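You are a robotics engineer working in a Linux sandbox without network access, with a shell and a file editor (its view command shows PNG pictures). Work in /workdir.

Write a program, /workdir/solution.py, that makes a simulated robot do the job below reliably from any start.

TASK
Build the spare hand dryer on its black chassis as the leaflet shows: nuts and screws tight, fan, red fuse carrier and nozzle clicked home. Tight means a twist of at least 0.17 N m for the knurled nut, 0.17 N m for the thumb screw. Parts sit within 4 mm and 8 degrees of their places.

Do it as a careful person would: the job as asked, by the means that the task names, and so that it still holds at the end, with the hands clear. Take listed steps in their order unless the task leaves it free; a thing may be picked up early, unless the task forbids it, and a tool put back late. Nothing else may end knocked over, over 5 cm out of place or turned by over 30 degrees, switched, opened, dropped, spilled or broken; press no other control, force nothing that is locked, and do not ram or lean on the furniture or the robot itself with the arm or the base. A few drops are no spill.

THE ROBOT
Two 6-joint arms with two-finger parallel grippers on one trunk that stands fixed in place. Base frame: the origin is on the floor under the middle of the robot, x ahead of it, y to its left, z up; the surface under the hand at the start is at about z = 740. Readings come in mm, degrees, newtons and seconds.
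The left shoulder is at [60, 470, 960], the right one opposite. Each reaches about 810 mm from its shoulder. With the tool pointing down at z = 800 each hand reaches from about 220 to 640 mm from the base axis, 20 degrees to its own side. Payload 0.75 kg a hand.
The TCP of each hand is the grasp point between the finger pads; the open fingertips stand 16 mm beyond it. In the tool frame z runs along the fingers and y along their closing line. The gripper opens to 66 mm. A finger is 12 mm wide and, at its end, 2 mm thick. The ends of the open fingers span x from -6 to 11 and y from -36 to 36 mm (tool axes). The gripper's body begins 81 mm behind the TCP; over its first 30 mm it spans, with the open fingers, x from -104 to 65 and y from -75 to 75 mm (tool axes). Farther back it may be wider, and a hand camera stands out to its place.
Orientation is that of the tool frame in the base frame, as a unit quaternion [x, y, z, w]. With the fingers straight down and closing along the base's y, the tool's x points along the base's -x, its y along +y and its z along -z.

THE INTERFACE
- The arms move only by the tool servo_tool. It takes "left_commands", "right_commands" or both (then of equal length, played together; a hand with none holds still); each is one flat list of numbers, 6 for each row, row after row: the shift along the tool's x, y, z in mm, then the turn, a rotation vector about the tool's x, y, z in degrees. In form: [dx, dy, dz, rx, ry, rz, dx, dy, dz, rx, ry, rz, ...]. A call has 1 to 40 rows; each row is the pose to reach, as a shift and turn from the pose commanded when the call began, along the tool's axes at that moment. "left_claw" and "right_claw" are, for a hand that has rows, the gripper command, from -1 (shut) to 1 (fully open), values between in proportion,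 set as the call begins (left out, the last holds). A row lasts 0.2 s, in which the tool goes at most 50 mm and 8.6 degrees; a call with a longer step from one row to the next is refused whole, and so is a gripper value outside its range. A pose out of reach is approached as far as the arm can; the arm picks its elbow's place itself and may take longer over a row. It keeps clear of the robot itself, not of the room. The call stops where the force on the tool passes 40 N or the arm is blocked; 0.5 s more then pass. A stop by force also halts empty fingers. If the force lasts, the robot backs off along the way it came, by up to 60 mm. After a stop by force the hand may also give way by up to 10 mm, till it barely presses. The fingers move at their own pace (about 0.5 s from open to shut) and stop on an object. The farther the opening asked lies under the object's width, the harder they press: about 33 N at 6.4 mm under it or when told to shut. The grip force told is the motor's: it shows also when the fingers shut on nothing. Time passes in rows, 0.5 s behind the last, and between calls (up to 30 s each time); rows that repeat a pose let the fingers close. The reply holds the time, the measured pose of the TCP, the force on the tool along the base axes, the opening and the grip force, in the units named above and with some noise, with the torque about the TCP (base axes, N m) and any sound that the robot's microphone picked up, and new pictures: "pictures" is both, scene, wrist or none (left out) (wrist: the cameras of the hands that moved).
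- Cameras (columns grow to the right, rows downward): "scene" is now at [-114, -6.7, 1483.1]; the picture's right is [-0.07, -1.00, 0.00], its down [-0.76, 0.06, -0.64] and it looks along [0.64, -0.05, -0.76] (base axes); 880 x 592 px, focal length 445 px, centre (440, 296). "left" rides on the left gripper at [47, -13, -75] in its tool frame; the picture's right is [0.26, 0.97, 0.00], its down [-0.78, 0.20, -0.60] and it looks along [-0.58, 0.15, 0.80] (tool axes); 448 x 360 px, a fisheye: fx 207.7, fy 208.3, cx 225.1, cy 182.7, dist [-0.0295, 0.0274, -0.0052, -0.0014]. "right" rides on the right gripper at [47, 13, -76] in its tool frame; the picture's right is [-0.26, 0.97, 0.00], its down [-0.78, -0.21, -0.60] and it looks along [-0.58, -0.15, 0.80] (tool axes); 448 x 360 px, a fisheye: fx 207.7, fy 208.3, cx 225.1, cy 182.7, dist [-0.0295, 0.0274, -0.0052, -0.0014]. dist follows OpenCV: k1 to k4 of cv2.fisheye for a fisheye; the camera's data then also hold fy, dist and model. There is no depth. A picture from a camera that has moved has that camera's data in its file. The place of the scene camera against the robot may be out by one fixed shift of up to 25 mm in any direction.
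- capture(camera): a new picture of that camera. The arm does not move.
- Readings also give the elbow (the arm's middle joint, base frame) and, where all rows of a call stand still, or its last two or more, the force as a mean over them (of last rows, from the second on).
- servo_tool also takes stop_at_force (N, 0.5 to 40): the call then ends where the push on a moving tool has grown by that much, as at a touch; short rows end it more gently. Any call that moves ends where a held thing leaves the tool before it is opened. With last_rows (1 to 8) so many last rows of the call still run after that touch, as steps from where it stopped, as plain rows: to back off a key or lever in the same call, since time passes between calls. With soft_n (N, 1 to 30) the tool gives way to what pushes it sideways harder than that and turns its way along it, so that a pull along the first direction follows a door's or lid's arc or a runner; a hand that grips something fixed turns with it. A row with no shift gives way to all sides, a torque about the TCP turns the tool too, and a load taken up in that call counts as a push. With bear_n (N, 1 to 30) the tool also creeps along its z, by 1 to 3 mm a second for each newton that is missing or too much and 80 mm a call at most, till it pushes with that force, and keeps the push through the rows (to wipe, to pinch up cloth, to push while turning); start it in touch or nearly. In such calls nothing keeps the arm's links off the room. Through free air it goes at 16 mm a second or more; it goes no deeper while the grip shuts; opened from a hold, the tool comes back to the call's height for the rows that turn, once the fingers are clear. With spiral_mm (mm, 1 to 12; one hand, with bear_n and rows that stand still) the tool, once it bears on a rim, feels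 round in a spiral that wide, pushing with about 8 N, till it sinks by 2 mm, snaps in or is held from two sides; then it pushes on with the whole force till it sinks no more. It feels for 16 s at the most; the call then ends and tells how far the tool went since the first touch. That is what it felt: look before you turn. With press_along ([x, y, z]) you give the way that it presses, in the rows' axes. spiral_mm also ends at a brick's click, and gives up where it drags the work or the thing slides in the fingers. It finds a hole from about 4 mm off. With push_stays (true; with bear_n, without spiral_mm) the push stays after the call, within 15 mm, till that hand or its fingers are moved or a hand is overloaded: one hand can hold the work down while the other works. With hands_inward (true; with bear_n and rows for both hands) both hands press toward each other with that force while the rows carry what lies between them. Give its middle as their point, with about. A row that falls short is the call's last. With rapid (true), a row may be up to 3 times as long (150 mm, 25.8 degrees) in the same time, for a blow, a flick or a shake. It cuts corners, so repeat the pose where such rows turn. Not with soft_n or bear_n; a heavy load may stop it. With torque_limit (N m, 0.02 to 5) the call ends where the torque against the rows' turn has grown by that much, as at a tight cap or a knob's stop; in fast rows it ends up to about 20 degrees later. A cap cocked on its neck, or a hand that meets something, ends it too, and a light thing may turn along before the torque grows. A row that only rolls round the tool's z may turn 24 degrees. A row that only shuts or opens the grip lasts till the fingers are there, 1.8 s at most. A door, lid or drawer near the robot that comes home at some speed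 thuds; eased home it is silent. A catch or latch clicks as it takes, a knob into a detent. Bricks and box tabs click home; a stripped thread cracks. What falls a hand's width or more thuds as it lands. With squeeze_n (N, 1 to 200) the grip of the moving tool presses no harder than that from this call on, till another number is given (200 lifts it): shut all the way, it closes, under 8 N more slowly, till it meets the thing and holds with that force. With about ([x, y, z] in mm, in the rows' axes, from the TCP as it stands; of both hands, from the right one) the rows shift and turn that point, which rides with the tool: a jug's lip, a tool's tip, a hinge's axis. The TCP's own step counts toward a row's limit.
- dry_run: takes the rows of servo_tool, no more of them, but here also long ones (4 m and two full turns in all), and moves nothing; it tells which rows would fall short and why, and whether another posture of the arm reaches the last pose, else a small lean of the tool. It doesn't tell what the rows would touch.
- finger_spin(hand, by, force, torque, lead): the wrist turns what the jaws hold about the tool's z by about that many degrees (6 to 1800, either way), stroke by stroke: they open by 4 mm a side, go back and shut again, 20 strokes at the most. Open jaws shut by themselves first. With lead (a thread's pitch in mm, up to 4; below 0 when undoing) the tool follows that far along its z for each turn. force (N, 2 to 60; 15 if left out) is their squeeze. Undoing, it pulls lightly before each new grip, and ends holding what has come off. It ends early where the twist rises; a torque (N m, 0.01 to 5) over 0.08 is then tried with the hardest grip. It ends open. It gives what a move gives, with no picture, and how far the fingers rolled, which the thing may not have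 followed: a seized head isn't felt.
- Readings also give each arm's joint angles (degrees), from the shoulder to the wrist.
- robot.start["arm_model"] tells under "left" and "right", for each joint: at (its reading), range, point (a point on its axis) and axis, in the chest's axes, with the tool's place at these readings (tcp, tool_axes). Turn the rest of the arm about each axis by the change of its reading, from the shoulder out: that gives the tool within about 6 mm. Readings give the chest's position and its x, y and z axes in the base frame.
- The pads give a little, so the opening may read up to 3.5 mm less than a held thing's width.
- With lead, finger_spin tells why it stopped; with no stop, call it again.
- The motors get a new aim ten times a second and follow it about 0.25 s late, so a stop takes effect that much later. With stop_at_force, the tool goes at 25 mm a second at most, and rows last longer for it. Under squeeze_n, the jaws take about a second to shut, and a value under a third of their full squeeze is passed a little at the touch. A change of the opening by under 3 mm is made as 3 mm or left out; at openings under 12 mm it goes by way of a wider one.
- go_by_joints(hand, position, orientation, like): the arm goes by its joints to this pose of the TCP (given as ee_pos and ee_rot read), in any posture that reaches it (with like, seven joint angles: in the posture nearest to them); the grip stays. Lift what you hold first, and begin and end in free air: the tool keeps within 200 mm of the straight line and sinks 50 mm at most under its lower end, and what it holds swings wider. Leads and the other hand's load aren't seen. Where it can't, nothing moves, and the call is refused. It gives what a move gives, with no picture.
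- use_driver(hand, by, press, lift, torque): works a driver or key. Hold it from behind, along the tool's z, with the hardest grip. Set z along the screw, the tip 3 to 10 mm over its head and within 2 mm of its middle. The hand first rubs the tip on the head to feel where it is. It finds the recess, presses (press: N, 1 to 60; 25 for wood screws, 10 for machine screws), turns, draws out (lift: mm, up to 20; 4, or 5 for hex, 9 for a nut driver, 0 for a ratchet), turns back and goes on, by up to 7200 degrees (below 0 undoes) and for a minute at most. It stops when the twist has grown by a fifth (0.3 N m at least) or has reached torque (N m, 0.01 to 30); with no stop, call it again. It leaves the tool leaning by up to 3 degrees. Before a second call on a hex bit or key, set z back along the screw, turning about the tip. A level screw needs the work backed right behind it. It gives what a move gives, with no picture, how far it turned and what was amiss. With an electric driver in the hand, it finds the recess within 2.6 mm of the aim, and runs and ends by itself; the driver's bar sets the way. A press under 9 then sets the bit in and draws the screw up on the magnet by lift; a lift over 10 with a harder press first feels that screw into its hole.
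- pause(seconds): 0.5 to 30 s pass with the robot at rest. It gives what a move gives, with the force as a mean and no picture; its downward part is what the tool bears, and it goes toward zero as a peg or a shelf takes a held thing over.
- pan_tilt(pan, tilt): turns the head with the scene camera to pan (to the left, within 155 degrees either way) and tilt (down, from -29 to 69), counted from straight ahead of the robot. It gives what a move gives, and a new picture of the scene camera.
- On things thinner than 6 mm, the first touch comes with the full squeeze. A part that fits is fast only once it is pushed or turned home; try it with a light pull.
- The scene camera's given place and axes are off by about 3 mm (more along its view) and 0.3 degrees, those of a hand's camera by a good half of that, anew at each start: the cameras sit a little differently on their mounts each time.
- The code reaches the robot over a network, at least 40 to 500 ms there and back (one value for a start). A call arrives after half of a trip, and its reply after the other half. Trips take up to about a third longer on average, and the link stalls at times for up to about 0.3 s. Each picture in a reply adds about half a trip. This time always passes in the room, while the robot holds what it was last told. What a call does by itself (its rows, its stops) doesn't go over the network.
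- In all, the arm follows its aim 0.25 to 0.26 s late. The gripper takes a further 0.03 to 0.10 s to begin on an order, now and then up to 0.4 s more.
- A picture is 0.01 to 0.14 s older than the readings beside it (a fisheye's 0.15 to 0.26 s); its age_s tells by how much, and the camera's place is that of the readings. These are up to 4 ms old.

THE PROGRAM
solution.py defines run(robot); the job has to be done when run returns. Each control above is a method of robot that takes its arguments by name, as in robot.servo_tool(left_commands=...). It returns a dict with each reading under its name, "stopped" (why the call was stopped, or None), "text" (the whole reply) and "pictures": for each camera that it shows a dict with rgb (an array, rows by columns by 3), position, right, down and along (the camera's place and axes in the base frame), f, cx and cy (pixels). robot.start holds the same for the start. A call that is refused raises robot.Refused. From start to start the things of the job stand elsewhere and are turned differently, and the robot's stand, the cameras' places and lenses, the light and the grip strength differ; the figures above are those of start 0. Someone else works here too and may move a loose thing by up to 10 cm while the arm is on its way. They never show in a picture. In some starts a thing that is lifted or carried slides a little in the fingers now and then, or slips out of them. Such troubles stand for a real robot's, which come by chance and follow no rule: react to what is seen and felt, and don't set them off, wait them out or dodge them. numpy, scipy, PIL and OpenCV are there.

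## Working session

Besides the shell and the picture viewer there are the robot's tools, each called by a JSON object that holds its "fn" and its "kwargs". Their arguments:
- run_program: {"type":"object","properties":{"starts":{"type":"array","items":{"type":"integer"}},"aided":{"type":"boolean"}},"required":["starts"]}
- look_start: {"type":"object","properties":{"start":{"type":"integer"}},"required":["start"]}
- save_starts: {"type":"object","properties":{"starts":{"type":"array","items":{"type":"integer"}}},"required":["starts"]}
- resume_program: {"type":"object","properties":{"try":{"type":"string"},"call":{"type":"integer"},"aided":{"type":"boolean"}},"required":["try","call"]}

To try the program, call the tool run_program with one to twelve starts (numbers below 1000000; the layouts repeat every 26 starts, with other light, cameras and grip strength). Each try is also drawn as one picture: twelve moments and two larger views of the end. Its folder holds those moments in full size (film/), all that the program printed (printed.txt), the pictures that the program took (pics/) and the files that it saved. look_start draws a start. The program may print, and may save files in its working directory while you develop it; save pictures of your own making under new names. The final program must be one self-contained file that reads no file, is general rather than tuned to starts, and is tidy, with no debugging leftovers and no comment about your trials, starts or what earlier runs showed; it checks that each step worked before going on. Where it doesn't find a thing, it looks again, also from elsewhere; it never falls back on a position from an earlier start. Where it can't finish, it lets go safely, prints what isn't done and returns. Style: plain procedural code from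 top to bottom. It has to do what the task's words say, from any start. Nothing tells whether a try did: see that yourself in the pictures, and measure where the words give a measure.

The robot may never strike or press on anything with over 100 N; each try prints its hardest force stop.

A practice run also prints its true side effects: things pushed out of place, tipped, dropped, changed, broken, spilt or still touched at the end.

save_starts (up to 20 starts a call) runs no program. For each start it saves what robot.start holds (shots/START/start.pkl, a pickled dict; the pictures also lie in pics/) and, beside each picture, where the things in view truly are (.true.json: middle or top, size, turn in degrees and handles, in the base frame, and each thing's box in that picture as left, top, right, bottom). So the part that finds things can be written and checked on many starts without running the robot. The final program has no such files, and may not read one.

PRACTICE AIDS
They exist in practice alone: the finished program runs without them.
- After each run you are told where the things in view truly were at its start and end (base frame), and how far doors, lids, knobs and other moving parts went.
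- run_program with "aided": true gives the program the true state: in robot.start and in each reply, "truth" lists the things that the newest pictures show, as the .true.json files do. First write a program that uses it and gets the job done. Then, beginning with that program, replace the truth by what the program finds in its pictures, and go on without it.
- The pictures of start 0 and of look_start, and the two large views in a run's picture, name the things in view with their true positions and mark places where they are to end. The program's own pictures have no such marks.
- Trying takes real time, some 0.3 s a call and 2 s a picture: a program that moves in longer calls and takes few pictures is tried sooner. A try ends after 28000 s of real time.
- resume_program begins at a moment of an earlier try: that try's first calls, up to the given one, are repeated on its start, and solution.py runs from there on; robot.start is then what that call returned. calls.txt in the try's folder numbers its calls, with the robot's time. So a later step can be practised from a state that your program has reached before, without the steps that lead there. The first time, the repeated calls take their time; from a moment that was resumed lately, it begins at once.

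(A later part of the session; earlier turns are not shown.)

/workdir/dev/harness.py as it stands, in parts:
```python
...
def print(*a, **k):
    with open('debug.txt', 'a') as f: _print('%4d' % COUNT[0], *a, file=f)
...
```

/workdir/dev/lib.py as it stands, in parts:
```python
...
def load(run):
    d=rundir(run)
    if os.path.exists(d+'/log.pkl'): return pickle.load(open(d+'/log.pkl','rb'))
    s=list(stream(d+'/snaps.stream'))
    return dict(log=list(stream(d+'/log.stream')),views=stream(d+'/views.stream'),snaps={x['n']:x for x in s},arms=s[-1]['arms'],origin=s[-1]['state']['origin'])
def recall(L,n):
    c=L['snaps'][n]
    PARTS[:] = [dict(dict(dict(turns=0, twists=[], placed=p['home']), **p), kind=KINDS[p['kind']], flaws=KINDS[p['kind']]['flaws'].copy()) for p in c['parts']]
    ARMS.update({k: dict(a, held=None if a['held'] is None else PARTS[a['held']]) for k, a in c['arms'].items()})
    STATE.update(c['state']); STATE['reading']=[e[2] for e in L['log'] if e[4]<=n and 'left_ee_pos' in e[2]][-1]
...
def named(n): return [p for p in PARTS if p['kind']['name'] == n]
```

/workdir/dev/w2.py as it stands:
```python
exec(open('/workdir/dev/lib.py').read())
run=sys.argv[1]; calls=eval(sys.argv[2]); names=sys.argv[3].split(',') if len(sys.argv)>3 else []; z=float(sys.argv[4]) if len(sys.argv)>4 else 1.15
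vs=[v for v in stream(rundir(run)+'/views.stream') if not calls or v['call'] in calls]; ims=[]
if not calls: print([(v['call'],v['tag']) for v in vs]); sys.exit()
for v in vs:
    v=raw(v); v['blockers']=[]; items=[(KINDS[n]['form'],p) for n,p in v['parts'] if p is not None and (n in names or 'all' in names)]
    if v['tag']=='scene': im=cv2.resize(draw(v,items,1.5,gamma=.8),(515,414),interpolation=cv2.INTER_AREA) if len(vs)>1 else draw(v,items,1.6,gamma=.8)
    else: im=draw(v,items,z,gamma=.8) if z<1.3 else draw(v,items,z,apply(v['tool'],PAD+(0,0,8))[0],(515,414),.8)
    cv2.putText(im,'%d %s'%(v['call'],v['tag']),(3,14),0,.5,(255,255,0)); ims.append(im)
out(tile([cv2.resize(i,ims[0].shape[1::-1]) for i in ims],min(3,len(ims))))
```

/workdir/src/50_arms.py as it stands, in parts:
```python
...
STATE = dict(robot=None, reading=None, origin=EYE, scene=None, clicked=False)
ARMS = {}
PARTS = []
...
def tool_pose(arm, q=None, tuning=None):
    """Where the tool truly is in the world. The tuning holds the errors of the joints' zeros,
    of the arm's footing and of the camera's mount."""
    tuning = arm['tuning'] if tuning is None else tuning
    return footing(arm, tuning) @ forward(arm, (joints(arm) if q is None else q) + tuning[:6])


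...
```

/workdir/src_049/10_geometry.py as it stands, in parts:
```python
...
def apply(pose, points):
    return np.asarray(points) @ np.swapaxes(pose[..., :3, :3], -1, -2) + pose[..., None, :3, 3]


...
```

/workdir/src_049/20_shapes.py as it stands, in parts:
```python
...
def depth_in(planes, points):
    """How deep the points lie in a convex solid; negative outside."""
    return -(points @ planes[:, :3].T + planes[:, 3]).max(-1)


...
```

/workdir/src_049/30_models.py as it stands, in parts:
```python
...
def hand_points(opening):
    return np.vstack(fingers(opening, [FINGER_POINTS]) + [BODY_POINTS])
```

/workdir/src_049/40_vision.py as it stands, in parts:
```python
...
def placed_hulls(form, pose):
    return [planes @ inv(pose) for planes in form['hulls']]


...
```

```bash
cd /workdir; awk -v a=495 -v b=512 '$1>=a && $1<=b' runs/049_start279/debug.txt | cut -c1-130; python3 - <<'E'
exec(open('/workdir/dev/lib.py').read())
L=load('049_start279')
for n in (509,510,511,512,514):
    recall(L,n); arm=ARMS['right']; P=hand_points(22); W=apply(tool_pose(arm),P)
    for p in PARTS:
        if p is arm['held'] or p['pose'] is None: continue
        D=np.max([depth_in(h,W) for h in placed_hulls(p['kind']['form'],p['pose'])],0); i=D.argmax()
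        if D[i]>-25: print(n,p['kind']['name'],D[i].round(1),P[i].round(),W[i].round(),p['pose'][:3,3].round())
o=STATE['origin'][:3,3]
for e in L['log']:
    if e[4] in (505,509,514,517,538): print(e[4],[(t['name'][-7:],(t['centre']-o).round(),t['yaw']) for t in e[2].get('truth') or [] if t['name'][-5:] in('cover','assis')])
print(named('cover')[0]['pose'])
E
python3 dev/w2.py 049_start279 "[509,517,538]" "all"; ls runs/049_start279/film | head -20
```

```text
 498    land [ 0.47  3.83 17.68  0.95 -1.18  0.  ] 28.1
 499    land [ 0.4   4.34 17.41  1.02 -1.04  0.18] 25.6
 500    land [ 0.63  3.94 17.86  1.13 -1.22  0.15] 25.4
 501    land [ 0.89  2.32 18.4   1.13 -1.4   0.11] 25.1
 504    hold [ 0.08 -0.01  0.01 -0.01 -0.19 -0.01] 0.6 21.8 [-0.  -0.1  0.2  0.  -0.7 -0.1] 0.63
 504    sight chassis [ 0.18  0.07 -0.29 -0.02  0.   -0.03] 0.8 888
 509    land [ 0.4   4.67 17.59  0.59 -1.    0.17] 27.2
 510    land [ 0.9   4.95 18.93  1.07 -1.3   0.27] 30.8
 511    land [ 1.36  1.9  18.23  0.76 -1.14 -0.07] 27.7
 512    land [ 1.21  2.43 19.54  1.3  -1.39  0.16] 27.8
509 chassis -18.7 [-73. -29. -88.] [-66. -90. 102.] [6. 1. 0.]
509 cover -17.5 [-108.   29. -119.] [ -76. -163.  105.] [ -10. -271.    0.]
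509 motor -9.5 [ -2. -13.  13.] [ 43. -43.  64.] [54.  1. 28.]
510 chassis -19.1 [-73. -29. -88.] [-66. -90. 102.] [6. 1. 0.]
510 cover -17.2 [-108.   29. -119.] [ -76. -164.  105.] [ -10. -271.    0.]
510 motor -10.9 [ -2. -13.  13.] [ 44. -43.  65.] [54.  1. 28.]
511 chassis -20.5 [ -1. -12.  15.] [ 46. -46.  63.] [6. 1. 0.]
511 cover -16.2 [-108.   29. -119.] [ -76. -166.  105.] [ -10. -271.    0.]
511 motor -10.2 [ -2. -13.  13.] [ 44. -46.  64.] [54.  1. 28.]
512 chassis -21.2 [-73. -29. -88.] [-65. -92. 102.] [6. 1. 0.]
512 cover -15.9 [-108.   29. -119.] [ -76. -166.  105.] [ -10. -271.    0.]
512 motor -11.3 [ -1. -12.  15.] [ 46. -45.  65.] [54.  1. 28.]
514 chassis -21.4 [-73. -29. -88.] [-65. -93. 103.] [6. 1. 0.]
514 cover -15.8 [-108.   29. -119.] [ -76. -166.  104.] [ -10. -271.    0.]
514 motor -11.7 [ -1. -12.  15.] [ 46. -45.  66.] [54.  1. 28.]
505 [('r cover', array([  18., -222.,   60.]), -90.0), ('chassis', array([12.,  2., 51.]), -90.0)]
509 [('r cover', array([  18., -221.,   62.]), -90.0), ('chassis', array([12.,  2., 51.]), -90.0)]
514 [('r cover', array([  19., -222.,   58.]), -90.0), ('chassis', array([12.,  2., 51.]), -90.0)]
517 [('r cover', array([  19., -222.,   59.]), -90.0), ('chassis', array([12.,  2., 51.]), -90.0)]
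538 [('r cover', array([  19., -222.,   58.]), -90.0)]
[[   1.      0.01   -0.    -10.18]
 [  -0.01    1.      0.   -270.84]
 [   0.     -0.      1.      0.37]
 [   0.      0.      0.      1.  ]]
00_0s.png
01_81s.png
02_261s.png
03_481s.png
04_868s.png
05_1192s.png
06_1707s.png
07_2262s.png
08_2574s.png
09_2841s.png
10_3449s.png
11_3811s.png
```

```bash
cd /workdir; ls; wc -l src/*.py; cat src/87_fastening.py
```

```text
ck
dev
pics
runs
shots
solution.py
src
src_042
src_046
src_047
src_049
start0
    79 src/10_geometry.py
   113 src/20_shapes.py
    87 src/30_models.py
   218 src/40_vision.py
   210 src/50_arms.py
    71 src/55_kinds.py
   126 src/60_room.py
   176 src/70_looking.py
   220 src/75_finding.py
   112 src/80_planning.py
   249 src/85_handling.py
   133 src/86_room.py
   202 src/87_fastening.py
   155 src/90_steps.py
  2151 total


# ---------------------------------------------------------------- clicking parts home

TIP_CORNERS = np.array([(-1.0, 0, 15), (8.9, 0, 15)])


def spot_of(arm, part, step, expected, reach):
    """The place at which the hand's camera sees a part that is at its seat. A shiny part may mirror
    the dark hand; it is then placed by what it sits on."""
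    view, height = snap(arm), gap(seat_of(step), expected)[2]
    seen, quality = seen_again(view, part, expected, reach)
    if quality < SURE:
        seen = shift(z=height) @ sight(view, named(step['base'])[0]) @ step['seat']
    else:
        seen = fit(part['kind']['form'], seen, [view], [3, 3, 2, 0.3, 0.3, 1], (3, 2, 2, 2), expected)[0]
    print('   spot', round(part['turns'], 2), gap(expected, seen)[:3], gap(seat_of(step), seen)[:3], round(quality, 2))
    return seen[:3, 3]


def best_pressing(point):
    """The arm and the tool pose that set a corner of the shut fingertips on a point, and that corner."""
    maps, best = (relief(3), relief(9)), (NEVER, None, None, None)
    tools = products(ROUND, turn('y', np.arange(135, 226, 5)))
    corners = TIP_CORNERS[apply(tools, TIP_CORNERS)[..., 2].argmin(1)]
    tools = shift(*point) @ tools @ shift(*-corners.T)
    for arm in ARMS.values():
        costs = tool_costs(arm, shift(z=6) @ tools, 0, maps) + 0.5 * abs(solve(arm, tools)[:, 3])
        if costs.min() < best[0]:
            best = costs.min(), arm, tools[costs.argmin()], corners[costs.argmin()]
    if best[1] is None:
        raise Trouble('no hand can press there')
    return best[1:]


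def press(arm, point, depth):
    """Presses a point of the tool straight down, ever harder, till there is a click or the point gives way."""
    command, lean, start = arm['command'], lean_for(arm, point), tool_pose(arm) @ shift(*point)
    for force in range(5, 40, 5):
        send(arm, command + np.linspace(force - 4, force, 4)[:, None] * lean)
        moved = gap(start, tool_pose(arm) @ shift(*point))
        print('   press', force, moved[:3], reading(arm, 'wrist_force'))
        if STATE['clicked'] or norm(moved[:2]) > 6 or moved[2] < -depth - 4:
            break


def click(part, step):
    """Presses on the middle of a part with the fingertips, unless it has clicked already."""
    if not STATE['clicked']:
        arm, tool, corner = best_pressing(apply(part['pose'], (0, 0, step['top']))[0])
        use(arm)
        travel(arm, solve(arm, shift(z=22) @ tool), opening=40)
        expected = part['pose']
        tool = shift(*(spot_of(arm, part, step, expected, 6) - expected[:3, 3])[:2]) @ tool
        stay(arm, opening=0)
        settle(arm, shift(z=6) @ tool, 1.5)
        move(arm, shift(z=-3) @ tool, 4, free=False)
        press(arm, corner, step['rest'])
        move(arm, tool_pose(arm), free=False)
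        move(arm, shift(z=25) @ tool_pose(arm), 10)
    if not STATE['clicked']:
        part['home'] = False
        raise Trouble('the %s has not clicked' % step['name'])
    part['pose'] = seat_of(step)


# ---------------------------------------------------------------- tightening nuts and screws

STEP = 5
SPINS = turn('z', -np.arange(0, 720, STEP))
SHORT_STROKE = 8
PITCH = 1.0
TIGHT = 0.17
FIRM = 0.08
# Turns from where a thread catches: the strokes go gingerly from the first of these on, the part sits
# at the second, and by the third the fingers have slipped on it for more than a whole turn.
NEARLY_DOWN, DOWN, OVERRUN = 5.4, 6.2, 7.4


def best_stroke(part, step):
    """The best clockwise sweep round an upright part: the arm, its first grip in the part's frame, and the spins."""
    maps, best = (relief(3, part), relief(7, part)), (-NEVER / 2, None, None, SPINS[:0])
    height, width = apply(part['kind']['grips'][0], PAD)[0, 2] + 1.2, part['kind']['widths'][0]
    for arm in ARMS.values():
        for pitch in range(-50, 51, 5):
            grips = SPINS @ shift(z=height) @ turn('y', 180 + pitch) @ shift(*-PAD)
            tools = shift(*seat_of(step)[:3, 3]) @ grips
            costs = tool_costs(arm, tools, width + 10, maps)
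            costs[1:] += NEVER * (abs(np.diff(solve(arm, tools), axis=0)).max(1) > 3 * STEP)
            for count in range(5, 38):
                worth = 80 * np.log(count) - np.lib.stride_tricks.sliding_window_view(costs, count).max(1)
                if worth.max() > best[0]:
                    best = worth.max(), arm, grips[worth.argmax()], SPINS[:count]
    return best[1:]


def sweep(arm, tools, **options):
    """Goes through the tool poses. Returns the anticlockwise torque on the hand about the upright through
    its pads, the joints' friction included."""
    glide(arm, [(solve(arm, tools), 20)], **options)
    return (reading(arm, 'ft_torque') - np.cross(tool_pose(arm)[:3, :3] @ PAD / 1000, reading(arm, 'wrist_force')))[2]


def feel_friction(arm, part, turning, leg_steps):
    """Cuts the stroke into legs, and goes through it twice above the part to feel the joints' friction in each."""
    count, tools = len(turning['spins']) - 1, shift(z=18) @ part['pose'] @ turning['spins'] @ turning['grip']
    turning['legs'] = np.array_split(np.arange(1, count + 1), -(-count // leg_steps))
    turning['idle'] = [[] for _ in turning['legs']]
    settle(arm, tools[0], 1.8)
    for _ in range(2):
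        for leg, idle in zip(turning['legs'], turning['idle']):
            idle.append(sweep(arm, tools[leg]))
        sweep(arm, tools[::-1])
    settle(arm, shift(z=-4) @ tools[0], 1.8)
    move(arm, shift(z=-17) @ tools[0], 5)


def stroke(arm, part, turning):
    """Turns the part through the legs of a stroke and comes back. The fingers take a fresh grip after a leg in which
    they may have slipped or the pads wandered, and the pivot is moved to where they wander least."""
    width, gripped_at = part['kind']['widths'][0], None
    for leg, idle in zip(turning['legs'], turning['idle']):
        if gripped_at is None:
            gripped_at = leg[0] - 1
            tools = part['pose'] @ shift(*turning['pivot']) @ SPINS @ shift(*-turning['pivot']) @ turning['grip']
            settle(arm, tools[gripped_at], 1.8)
        part['turns'] += len(leg) * STEP / 360
        pressed = shift(z=-1 if part['turns'] < 3 else 0) @ tools[leg]
        felt = sweep(arm, pressed, free=False, wait=2 * (gripped_at == leg[0] - 1), opening=0)
        if not has_hold(arm, width):
            part['home'] = part['turns'] > 1
            raise Trouble('the fingers missed the %s' % part['kind']['name'])
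        twist_felt = felt - np.percentile(idle[-12:], 70)
        wander = gap(tools[leg[-1]] @ shift(*PAD), tool_pose(arm) @ shift(*PAD))[:3] * (1, 1, 0)
        print('   leg', leg[-1], round(part['turns'], 2), round(felt, 2), round(twist_felt, 2), wander[:2].round(1))
        if part['turns'] > NEARLY_DOWN:
            part['twists'].append(twist_felt)
        else:
            idle.append(felt)
        fresh = twist_felt >= FIRM or norm(wander) > 3 or part['turns'] > DOWN
        if fresh or leg is turning['legs'][-1]:
            chord = (EYE - SPINS[leg[-1] - gripped_at])[:3, :3]
            turning['pivot'] = np.clip(turning['pivot'] + 0.6 * wander @ chord / (chord[0] @ chord[0] + 0.3), -6, 6)
            gripped_at = None
        if is_tight(part) or leg is turning['legs'][-1]:
            break
        if fresh:
            stay(arm, opening=width + 10)
    sweep(arm, tools[leg[-1]::-1], wait=2, opening=width + 10)


def is_tight(part):
    """Whether enough of the last grips have met a firm twist. It takes more of them if none read as tight,
    for the twist eases before it can be read."""
    firm = [felt for felt in part['twists'][-20:] if felt >= FIRM]
    return part['turns'] > OVERRUN or part['turns'] > DOWN and len(firm) >= (7 if max(firm, default=0) >= TIGHT else 13)


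def turn_down(part, step):
    """Turns a nut or screw down, stroke by stroke, and on with the hardest grip till it is tight.
    The strokes make the work creep: the hand aims against that, and leaves off if it has crept far."""
    if len(best_stroke(part, step)[2]) < SHORT_STROKE:
        make_room(part, seat_of(step), lambda: len(best_stroke(part, step)[2]) < SHORT_STROKE)
    arm, grip, spins = best_stroke(part, step)
    if arm is None:
        raise Trouble('no hand can turn the %s' % step['name'])
    print('   turning', arm['name'], len(spins), angle_between(grip[:3, 2], (0, 0, -1)).round())
    turning = dict(grip=grip, spins=spins, pivot=np.zeros(3))
    part['pose'] = shift(*seat_of(step)[:3, 3])
    use(arm)
    travel(arm, solve(arm, shift(z=step['rest'] + 20) @ part['pose'] @ grip), opening=part['kind']['widths'][0] + 10)
    leg_steps, look_at, spots = None, 0, []
    while not is_tight(part):
        if part['turns'] >= look_at:
            height = seat_of(step)[2, 3] + max(step['rest'] - PITCH * part['turns'], 0)
            spots.append(spot_of(arm, part, step, shift(*part['pose'][:2, 3], height), 10))
            crept = (spots[-1] - spots[0]) * (1, 1, 0)
            if norm(crept) > 10:
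                break
            part['pose'] = shift(*spots[-1] - crept / max(2.5, norm(crept) / 2.2))
            look_at = part['turns'] + (0.2 if part['turns'] > DOWN else 0.4)
        wanted = 4 if part['turns'] + len(spins) * STEP / 360 > NEARLY_DOWN + 0.3 else 9
        if leg_steps != wanted:
            leg_steps = wanted
            feel_friction(arm, part, turning, leg_steps)
        stroke(arm, part, turning)
    move(arm, shift(z=25) @ tool_pose(arm), 10)
    print('   twists', np.round(part['twists'][-24:], 2), round(part['turns'], 2))


def tighten(part, step):
    """Tightens a nut or screw, and sees that it has gone down."""
    while not is_tight(part):
        turn_down(part, step)
        if not is_tight(part):
            find_work()
    pose = seen_at_seat(part, step, 0)
    if not is_seated(part, pose, seat_of(step), 0):
        caught = gap(seat_of(step), pose)[2] < step['rest'] - 1
        part.update(pose=pose, turns=NEARLY_DOWN if caught else 0, twists=[], home=caught)
        raise Trouble('the %s has not gone down its thread' % step['name'])
    part['pose'] = seat_of(step)
```

```bash
cd /workdir; cat src/85_handling.py
```

```text
# ---------------------------------------------------------------- seeing things again, close to the hand

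def best_fit(form, seeds, views, spread, expected):
    """The best of the fits from several seeds, and how well it suits the views. Glare, shade and
    mirroring may spoil the colours, so a good outline counts by itself."""
    found = []
    for seed in seeds:
        pose, _, matched, length = fit(form, seed, views, spread, (6, 4, 3, 2, 2), expected)
        score = suits(form, pose, views)[0][0] + matched - 0.4 * length
        found.append((score, max(score / (length + 60), matched / (length + 30) - 0.15), pose))
    return max(found, key=lambda entry: entry[0])[:0:-1]


def seen_again(view, part, pose, reach=6):
    """Where a view shows a part that should be at about this pose, and how well. Only large things
    tell their height in a single view."""
    form, view = part['kind']['form'], dict(view, blockers=blockers(part))
    spread = np.diag(np.square([reach / 2, reach / 2, 0.15, 0.3, 0.3, reach / 2]))
    if part['kind']['radius'] > 100:
        spread += spread_seen(view, pose)
    turned = [nudge(pose, np.r_[0, 0, 0, 0, 0, angle]) for angle in np.arange(-(reach // 6), reach // 6 + 1) * 2]
    return best_fit(form, [pose] + slide(form, turned, [view], reach, reach / 8)[:1 + reach // 12], [view], spread, pose)


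def move_work(part, seen):
    """Slides the chassis, with all that is on it, so that this part of it is where it was seen."""
    motion = nudge(part['pose'], gap(part['pose'], seen) * (1, 1, 0, 0, 0, 1)) @ inv(part['pose'])
    for other in PARTS:
        if other['placed']:
            other['pose'] = motion @ other['pose']


def glimpse(view, base, reach):
    """Where the view shows this part of the work, if it does; the work is then taken to stand there."""
    seen, _ = seen_again(view, base, base['pose'], reach)
    matched, length = fit(base['kind']['form'], seen, [dict(view, blockers=blockers(base))], JITTER, [2])[2:]
    print('   sight', base['kind']['name'], gap(base['pose'], seen), round(matched / length, 2), round(length))
    if matched > 0.35 * length:
        move_work(base, seen)
        return seen


def sight(view, base):
    for reach in (6, 20):
        seen = glimpse(view, base, reach)
        if seen is not None:
            return seen
    raise Trouble('the %s does not show' % base['kind']['name'])


def find_work():
    """Sees from two sides where the work stands after it may have been pushed."""
    base, views = work(), []
    for _ in range(2):
        views.append(look(middle_of(base['kind'], base['pose']), 125 + base['kind']['radius'], views, lift=25, skip=base))
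        glimpse(views[-1], base, 40)


def feel_load(arm, view, looseness):
    """Mends the hold by where the view shows the part between the fingers; by much only if it has clearly slid."""
    form, tool = arm['held']['kind']['form'], view['tool']
    pads, pose = tool @ shift(*PAD), tool @ arm['hold']
    carry = lever(pads[:3, 3] - pose[:3, 3]) @ np.kron(np.eye(2), tool[:3, :3])
    firm, loose = [carry @ np.diag(np.square(spread)) @ carry.T
                   for spread in (looseness * np.array([1, 0.3, 0.5, 1, 3, 1.5]), [4, 0.4, 2.3, 1.5, 4, 4])]
    slips = products(shift(*grid([-5, 0, 5], [0], [-3, 0, 3]).T), turn('y', [-14, -7, 0, 7, 14]))
    slips = np.vstack([slips, turn('z', [-12, -6, 6, 12])])
    seen, quality = best_fit(form, [pose], [view], firm, pose)
    slid, slid_quality = best_fit(form, pads @ slips @ inv(pads) @ pose, [view], loose, pose)
    print('   hold', untwist(inv(pads) @ seen @ inv(pose) @ pads), round(quality, 2), opening_of(arm), untwist(inv(pads) @ slid @ inv(pose) @ pads).round(1), round(slid_quality, 2))
    if slid_quality > max(1.25 * quality + 0.2, 0.3):
        seen = slid
    arm['hold'], arm['held']['pose'] = inv(tool) @ seen, seen


# ---------------------------------------------------------------- taking and putting down

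def opening_of(arm):
    return float(reading(arm, 'opening'))


def load_pose(arm):
    return tool_pose(arm) @ arm['hold']


def has_hold(arm, width):
    return -6 < opening_of(arm) - width < 4


def check_grip(arm):
    if not has_hold(arm, arm['width']):
        raise Trouble('the %s is not in the fingers' % arm['held']['kind']['name'])


def way_out(tool, distance):
    """The shift upward, square to the closing line, by which the fingers leave or meet a part."""
    return shift(*distance * unit((0, 0, 1) - tool[2, 1] * tool[:3, 1]))


def pick(arm, part, grip, pose):
    """Takes the part, which should be at this pose, with this grip; another time, others are preferred."""
    kind = part['kind']
    part['flaws'][:, grip] += 10
    part['flaws'][list(ARMS).index(arm['name'])] += 8
    grip, width = kind['grips'][grip], kind['widths'][grip]
    tool = pose @ grip
    above = max(30, apply(pose, kind['form']['corners'])[:, 2].max() - apply(tool, PAD)[0, 2] + 22)
    use(arm)
    travel(arm, solve(arm, way_out(tool, above) @ tool), opening=opening_for(width))
    seen, quality = seen_again(snap(arm), part, pose)
    print('   seen', gap(pose, seen), round(quality, 2))
    if quality < 0.3:
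        raise Trouble('the %s is not where it was' % kind['name'])
    tool = seen @ grip
    settle(arm, way_out(tool, above - 10) @ tool, 2.0)
    move(arm, way_out(tool, 2) @ tool, 10)
    settle(arm, tool, 1.2)
    print('   at', gap(tool @ shift(*PAD), tool_pose(arm) @ shift(*PAD)))
    stay(arm, opening=0)
    hold = inv(tool_pose(arm)) @ seen
    arm.update(held=part, width=width, taken=tool, stops=0, hold=shift(y=-apply(hold @ grip, PAD)[0, 1]) @ hold)
    check_grip(arm)
    move(arm, way_out(tool, 20) @ tool, 10)
    part.update(placed=False, turns=0)
    check_grip(arm)
    feel_load(arm, snap(arm), 1)


def let_go(arm):
    """Opens the fingers and takes them up off the part."""
    part, pose = arm['held'], load_pose(arm)
    move(arm, tool_pose(arm), free=False)
    part['pose'], arm['held'] = pose, None
    stay(arm, opening=opening_for(arm['width']))
    move(arm, shift(z=25) @ tool_pose(arm), 10)


def check_room(arm, goal, height):
    """Makes sure that the hand can bring its load, as that is held now, to a goal from so far above."""
    tool = goal @ inv(arm['hold'])
    hand = apply(tool, hand_points(opening_of(arm)))
    depth = max(depth_in(hull, hand).max() for hull in blockers(arm['held']) + placed_hulls(BOARD, EYE))
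    if depth > 4 or leeway(solve(arm, shift(z=height) @ tool)) < -4.5:
        raise Trouble('the hand cannot get there with the %s held so' % arm['held']['kind']['name'])


def carry_over(arm, goal, height):
    """Carries the load to so far above a goal, and looks at it there."""
    check_room(arm, goal, height)
    travel(arm, solve(arm, shift(z=height) @ goal @ inv(arm['hold'])))
    check_grip(arm)
    view = snap(arm)
    feel_load(arm, view, 0.4)
    check_room(arm, goal, height)
    return view


def lower(arm, goal, overdrive=2.0):
    """Lowers the load to a goal on which it is to rest. Returns how far above it that ends."""
    for height in (3, -overdrive):
        if gap(goal, load_pose(arm))[2] > height + 2:
            move(arm, shift(z=height) @ goal @ inv(arm['hold']), 5, free=False)
    print('   lowered', gap(goal, load_pose(arm)), reading(arm, 'wrist_force'))
    return gap(goal, load_pose(arm))[2]


def set_down(arm, goal):
    carry_over(arm, goal, 12)
    settle(arm, shift(z=5) @ goal @ inv(arm['hold']), 2.0)
    lower(arm, goal, 1.5)
    part = arm['held']
    let_go(arm)
    part['pose'] = nudge(goal, gap(goal, part['pose']) * (1, 1, 0, 0, 0, 1))


def put_back(arm):
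    """Sets the load down at a free spot that suits the grip; failing that, where it was taken."""
    part = arm['held']
    poses, risks = stages(part)
    poses, risks = products(poses, part['kind']['spins']), np.repeat(risks, len(part['kind']['spins']))
    costs = risks + tool_costs(arm, poses @ inv(arm['hold']), opening_for(arm['width']), (relief(3, part), relief(9, part)), 8)
    if costs.min(initial=NEVER) < 70:
        set_down(arm, poses[costs.argmin()])
    else:
        travel(arm, solve(arm, shift(z=12) @ arm['taken']))
        move(arm, shift(z=1) @ arm['taken'], 5, free=False)
        let_go(arm)


def free_hands():
    """After trouble: puts a load down, or lets go of it if it has reached its seat or is stuck, and opens the fingers."""
    for arm in ARMS.values():
        part = arm['held']
        if part is None:
            if opening_of(arm) > 1.5 and reading(arm, 'grip_force') > 2:
                stay(arm, opening=opening_of(arm) + 10)
        elif part['placed'] or arm['stops'] > 1:
            let_go(arm)
        elif has_hold(arm, arm['width']):
            put_back(arm)
        else:
            if opening_of(arm) > 1.5 and norm(gap(arm['taken'], tool_pose(arm))[:3]) > 35:
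                travel(arm, solve(arm, shift(z=20) @ arm['taken']))
            let_go(arm)
            part['pose'] = shift(*middle_of(part['kind'], part['pose'])[:2])


def outward(arm, point):
    return unit((point + STATE['origin'][:3, 3] - arm['shoulder']) * (1, 1, 0))


def take_thread(arm):
    """Gives a screw a little turn, and pulls till it rises, or till the force shows that its thread has caught."""
    tool, axis = tool_pose(arm), load_pose(arm)[:3, 3]
    tools = products(shift(*axis), turn('z', [-6, -12, -18]), shift(*-axis), tool)
    arm['held']['placed'] = True
    glide(arm, [(solve(arm, shift(z=-3) @ tools), 6)], free=False)
    low = load_pose(arm)[2, 3]
    move(arm, shift(z=4.5) @ tools[-1], 4, free=False)
    for _ in range(6):
        caught = bool(load_pose(arm)[2, 3] - low < 3.5)
        print('   pull', round(low - axis[2], 1), round(load_pose(arm)[2, 3] - low, 1), reading(arm, 'wrist_force')[2])
        if not caught or reading(arm, 'wrist_force')[2] < -8.5:
            break
        send(arm, [arm['command'] - 2 * lean_for(arm, PAD)] * 2)
    arm['held'].update(placed=caught, home=caught)
    return caught


def land(arm, goal, mouth, offsets):
    """Lands the load lightly on the mouth of its seat, so far above the goal, once for each offset
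    from the middle, till it sinks in."""
    out = outward(arm, goal[:3, 3])
    aim = np.r_[-1.2 * out, 0, 0, 0]
    for x, y in offsets:
        tool = nudge(goal, aim + (x, y, 0, 0, 0, 0)) @ inv(arm['hold'])
        below = max(mouth + 2 - gap(goal, load_pose(arm))[2], 0)
        up = solve(arm, np.array([shift(z=below) @ tool_pose(arm), shift(z=mouth + 5) @ tool]))
        down = solve(arm, shift(z=np.linspace(mouth + 5, mouth - 6, 4)) @ tool)
        glide(arm, [(up, 6), (down, 4)], free=False)
        check_grip(arm)
        miss = gap(goal, load_pose(arm))
        print('   land', miss - (0, 0, mouth, 0, 0, 0), reading(arm, 'wrist_force')[2])
        if miss[2] < mouth - 2 and (arm['held']['kind']['form'] is not SCREW or take_thread(arm)):
            return True
        aim += 0.4 * (np.r_[0.7 * out + (x, y, 0), 0, 0, 0] - miss) * (1, 1, 0, 0, 0, 1)
    return False
```

```bash
cd /workdir; cat src/90_steps.py src/86_room.py
```

```text
# ---------------------------------------------------------------- the leaflet's steps

def make_step(name, base, seat, mouth, rest=0.0, fasten=None, top=None):
    """The seat is the part's pose in its base's frame. Coming down, the part meets the mouth of the seat so far
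    above that, and stays at rest till it is fastened. A click takes a press on its top."""
    return dict(name=name, base=base, seat=seat, mouth=mouth, rest=rest, fasten=fasten, top=top)


STEPS = [*[make_step('motor mount', 'chassis', shift(*stud, 16), 26) for stud in STUDS],
         make_step('motor', 'chassis', shift(46, 0, 28) @ turn('z', 90), 14),
         *[make_step('knurled nut', 'chassis', shift(*stud, 31.2), 10.3, 6.3, tighten) for stud in STUDS],
         make_step('fan wheel', 'chassis', shift(46, 0, 64), 13.5, 1.5, click, 15.7),
         make_step('air filter', 'chassis', shift(-28.2, -66, 4), 12),
         make_step('heater cassette', 'chassis', shift(-32.2, 0, 4) @ turn('z', 90), 12),
         make_step('fuse carrier', 'chassis', shift(-68.2, 60, 5) @ turn('z', 90), 11, 7, click, 27.8),
         make_step('capacitor', 'chassis', shift(-14.2, 62, 4), 12),
         make_step('sensor board', 'chassis', shift(-76.2, 0, 4) @ turn('z', 90), 12),
         make_step('cover', 'chassis', shift(z=3), 13),
         *[make_step('thumb screw', 'cover', shift(*post, 82.7), 9, 5.6, tighten) for post in POSTS],
         make_step('nozzle', 'cover', shift(-36, 0, 92) @ turn('z', 90), 15, 5.5, click, 26)]
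ATTEMPTS = 10
# Where to land a part, from the seat's middle: there first, then in widening rings.
LANDINGS = [[(0, 0)] * 4] + [radius * ROUND[first::4, :2, 0] for radius, first in [(0.8, 0), (0.8, 2), (1.7, 1), (2.5, 3)]]


def seat_of(step):
    return named(step['base'])[0]['pose'] @ step['seat']


def fetch(part, step):
    """Takes the part in a grip that suits its seat, over stages if need be. Returns the arm and
    the look-alike of the seat to bring it to."""
    for _ in range(6):
        cost, arm, grip, start, end, is_seat = plan(part, seat_of(step))
        if cost < NEVER:
            print('  plan', round(cost), arm['name'], is_seat, angle_between((end @ part['kind']['grips'][grip])[:3, 2], (0, 0, -1)).round())
            pick(arm, part, grip, start)
            if is_seat:
                return arm, inv(seat_of(step)) @ end
            set_down(arm, end)
        elif not make_room(part, seat_of(step), lambda: plan(part, seat_of(step))[0] >= NEVER):
            break
    raise Trouble('no hand can bring the %s to its place' % step['name'])


def insert(part, step):
    """Brings a part to its seat and leaves it there. The fuse carrier tips easily, so it is pressed while still held."""
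    arm, alike = fetch(part, step)
    base, STATE['clicked'] = named(step['base'])[0], False
    for offsets in LANDINGS:
        view = carry_over(arm, seat_of(step) @ alike, step['mouth'] + 10)
        goal = (base['pose'] if step['name'] == 'cover' else sight(view, base)) @ step['seat'] @ alike
        settle(arm, shift(z=step['mouth'] + 8) @ goal @ inv(arm['hold']), 2.0)
        if land(arm, goal, step['mouth'], offsets):
            part['placed'] = True
            if not part['home']:
                lower(arm, shift(z=step['rest']) @ goal)
            if part['kind']['form'] is FUSE:
                press(arm, PAD, step['rest'] - 2)
            let_go(arm)
            return
    raise Trouble('the %s does not go into its place' % step['name'])


def is_seated(part, pose, seat, rest):
    """Whether a part at this pose is in its seat, or straight over it by no more than rest."""
    off, angle = misfit(part['kind'], pose, shift(z=np.clip(gap(seat, pose)[2], 0, rest)) @ seat)
    return off < 3 and angle < 5


def seen_at_seat(part, step, rest):
    """How the part lies at its seat, by two views, or by more if it does not look seated."""
    kind, base, pose, views = part['kind'], named(step['base'])[0], part['pose'], []
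    for count in range(4):
        view = look(middle_of(kind, seat_of(step)), 125 + 1.3 * kind['radius'], views, 0.15, 12 + kind['radius'] / 8, part)
        if step['name'] != 'cover':
            seen = sight(view, base)
            view['pose'] = base['pose'] @ inv(seen) @ view['pose']
        views.append(dict(view, blockers=blockers(part)))
        if count:
            seeds = products(shift(z=np.linspace(0, step['mouth'], 5)), seat_of(step), turn('z', [0, -8, 8]))
            pose, quality = best_fit(kind['form'], [pose, *seeds], views, [2, 2, 6, 4, 4, 6], None)
            print('   seat', gap(seat_of(step), pose), round(quality, 2))
            if quality > 0.3 and is_seated(part, pose, seat_of(step), rest):
                return pose
    if quality < SURE:
        part['placed'] = part['home']
        raise Trouble('the %s does not show in its place' % step['name'])
    return pose


def check_seat(part, step):
    """Sees whether the part is in its seat or rests over it. A nut that has dropped past its thread is upside down."""
    pose = seen_at_seat(part, step, step['rest'])
    part.update(pose=pose, home=is_seated(part, pose, seat_of(step), step['rest']))
    if part['kind']['form'] is NUT and not part['turns'] and is_seated(part, pose, seat_of(step), 0):
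        part.update(pose=tidy(part['kind'], pose) @ shift(z=14) @ UPSIDE_DOWN, home=False)


def persist(task, *arguments):
    """Does a task, and after any trouble tries again with the hands free and aside."""
    for attempt in range(ATTEMPTS):
        try:
            if attempt:
                free_hands()
                use(None)
            return task(*arguments)
        except Trouble as trouble:
            print('Trouble: %s.' % trouble)
    raise Trouble('it does not work')


def install(step):
    """Carries out a step from how things stand."""
    if step['part'] is not None:
        find_work()
    watch(step['part'])
    if step['part'] is None:
        step['part'] = min((part for part in named(step['name']) if not part['home']), key=lambda part: plan(part, seat_of(step))[0])
    part = step['part']
    if part['placed'] and not part['home']:
        check_seat(part, step)
    for _ in range(3):
        if not part['home']:
            insert(part, step)
        if not part['home']:
            check_seat(part, step)
    if not part['home']:
        raise Trouble('the %s does not sit in its place' % step['name'])
    if step['fasten']:
        step['fasten'](part, step)


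def run(robot):
    steps = [dict(step, part=None) for step in STEPS]
    try:
        wake(robot)
        persist(find_chassis)
        for arm in ARMS.values():
            persist(calibrate, arm)
        persist(take_stock)
        while steps:
            persist(install, steps[0])
            print('Done: %s.' % steps.pop(0)['name'])
    except Trouble:
        print('Giving up. Not done: %s.' % ', '.join(step['name'] for step in steps))
    for _ in range(3):
        try:
            free_hands()
            use(None)
            return
        except Trouble as trouble:
            print('Trouble: %s.' % trouble)


# ---------------------------------------------------------------- making room for the hands

# The ways to drag the chassis: by which post, and by what offset. How it then turns goes by the radius of its friction.
DRAGS = [((*post, 83), distance * way) for distance in (22, 36, 48) for way in ROUND[::2, :3, 0] for post in POSTS]
FRICTION_RADIUS = 140


def dragged(post, offset):
    """The pose of the chassis after a post is dragged by an offset."""
    pose = named('chassis')[0]['pose']
    reach = pose[:3, :3] @ post * (1, 1, 0)
    around = np.cross((0, 0, 1), reach)
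    spin = around @ offset / (FRICTION_RADIUS ** 2 + reach @ reach)
    return nudge(pose, np.r_[offset - spin * around, 0, 0, np.degrees(spin)])


def supposing(pose, question):
    """The answer to a question if the chassis were at this pose."""
    chassis = named('chassis')[0]
    was = chassis['pose']
    move_work(chassis, pose)
    answer = question()
    move_work(chassis, was)
    return answer


def best_drag(post, offset):
    """The cost, the arm and the tool's first pose for a drag; the chassis must stay near its place and push nothing."""
    end = dragged(post, offset)
    loose = [part for part in PARTS if not part['home'] and part['pose'] is not None]
    if work()['kind']['form'] is COVER or norm(end[:2, 3]) > 44 or any(
            (abs(apply(inv(end) @ part['pose'], part['kind']['points'])[:, :2]) < (106, 91)).all(1).any() for part in loose):
        return NEVER, None, None
    tools = products(named('chassis')[0]['pose'], shift(*post), ROUND, turn('y', np.arange(135, 226, 5)), shift(*-PAD))

    def costs_at(way):
        maps = relief(3), relief(9)
        return [tool_costs(arm, shift(*way + (0, 0, 14)) @ tools, 26, maps) for arm in ARMS.values()]

    costs = np.maximum(costs_at(0 * offset), supposing(end, lambda: costs_at(offset)))
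    side, tool = np.unravel_index(costs.argmin(), costs.shape)
    return costs.min(), list(ARMS.values())[side], tools[tool]


def drag(post, offset):
    """Takes the chassis by a post and drags it, bearing some of its weight; the command leads ever more,
    till the hand has got there."""
    _, arm, tool = best_drag(post, offset)
    if arm is None:
        raise Trouble('no hand can drag the chassis')
    chassis = named('chassis')[0]
    grip = inv(chassis['pose']) @ tool
    use(arm)
    travel(arm, solve(arm, shift(z=30) @ tool), opening=26)
    tool = sight(snap(arm), chassis) @ grip
    settle(arm, shift(z=18) @ tool, 1.5)
    move(arm, tool, 6)
    stay(arm, opening=0)
    if not has_hold(arm, 12):
        raise Trouble('the fingers missed the post')
    start = tool_pose(arm)
    try:
        send(arm, arm['command'] - np.linspace(3, 9, 3)[:, None] * lean_for(arm, PAD))
        for _ in range(6):
            lead = arm['command'] - joints(arm) + 0.7 * (solve(arm, shift(*offset) @ start) - joints(arm))
            send(arm, np.linspace(arm['command'], joints(arm) + np.clip(lead, -6.5, 6.5), 9)[1:])
            print('   drag', gap(shift(*offset) @ start, tool_pose(arm)), reading(arm, 'wrist_force'))
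            if norm(gap(shift(*offset) @ start, tool_pose(arm))[:2]) < 5:
                break
        move(arm, tool_pose(arm), free=False)
    finally:
        move_work(chassis, dragged(post, gap(start @ shift(*PAD), tool_pose(arm) @ shift(*PAD))[:3] * (1, 1, 0)))
    stay(arm, opening=26)
    move(arm, shift(z=30) @ tool_pose(arm), 10)
    find_work()


def put_aside(part, shunned):
    cost, arm, grip, start, end, _ = plan(part, shunned=shunned)
    print('  aside', part['kind']['name'], round(cost))
    if cost >= NEVER:
        raise Trouble('the %s cannot be put aside' % part['kind']['name'])
    pick(arm, part, grip, start)
    set_down(arm, end)


def in_the_way(others, is_blocked):
    """Those of the other parts that must go for a block to end; None if that is of no help."""
    poses, culprits = [other['pose'] for other in others], []
    for other in others:
        other['pose'] = None
    hopeless = is_blocked()
    for other, pose in zip(others, poses):
        other['pose'] = pose
        if not hopeless and is_blocked():
            other['pose'] = None
            culprits.append(other)
    for other, pose in zip(others, poses):
        other['pose'] = pose
    return None if hopeless else culprits


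def best_clearing(others, is_blocked):
    """The fewest of the other parts that must go for a block to end, and the drag that it may take as well."""
    culprits, chosen = in_the_way(others, is_blocked), None
    for post, offset in DRAGS if culprits is None else []:
        def stays_blocked():
            return best_drag(post, offset)[0] >= NEVER or any(supposing(dragged(post, share * offset), is_blocked) for share in (1, 0.8))

        found = in_the_way(others, stays_blocked)
        if found is not None and (chosen is None or len(found) < len(culprits)):
            culprits, chosen = found, (post, offset)
        if culprits == []:
            break
    return culprits, chosen


def make_room(part, seat, is_blocked):
    """Puts aside what keeps the hands from a part or its seat, and drags the chassis if need be. Returns whether it could."""
    places = [part['pose'][:3, 3], seat[:3, 3]]
    others = [other for other in PARTS if not other['home'] and other is not part and other['flaws'].size
              and min(norm(other['pose'][:3, 3] - place) for place in places) < 220 + other['kind']['radius']]
    culprits, chosen = best_clearing(others, is_blocked)
    if culprits and plan(culprits[0], shunned=places)[0] >= NEVER:
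        culprits, chosen = best_clearing([other for other in others if plan(other, shunned=places)[0] < NEVER], is_blocked)
    print('  room', chosen, culprits and [other['kind']['name'] for other in culprits])
    for other in culprits or []:
        put_aside(other, places)
    if chosen:
        drag(*chosen)
    return culprits is not None
```

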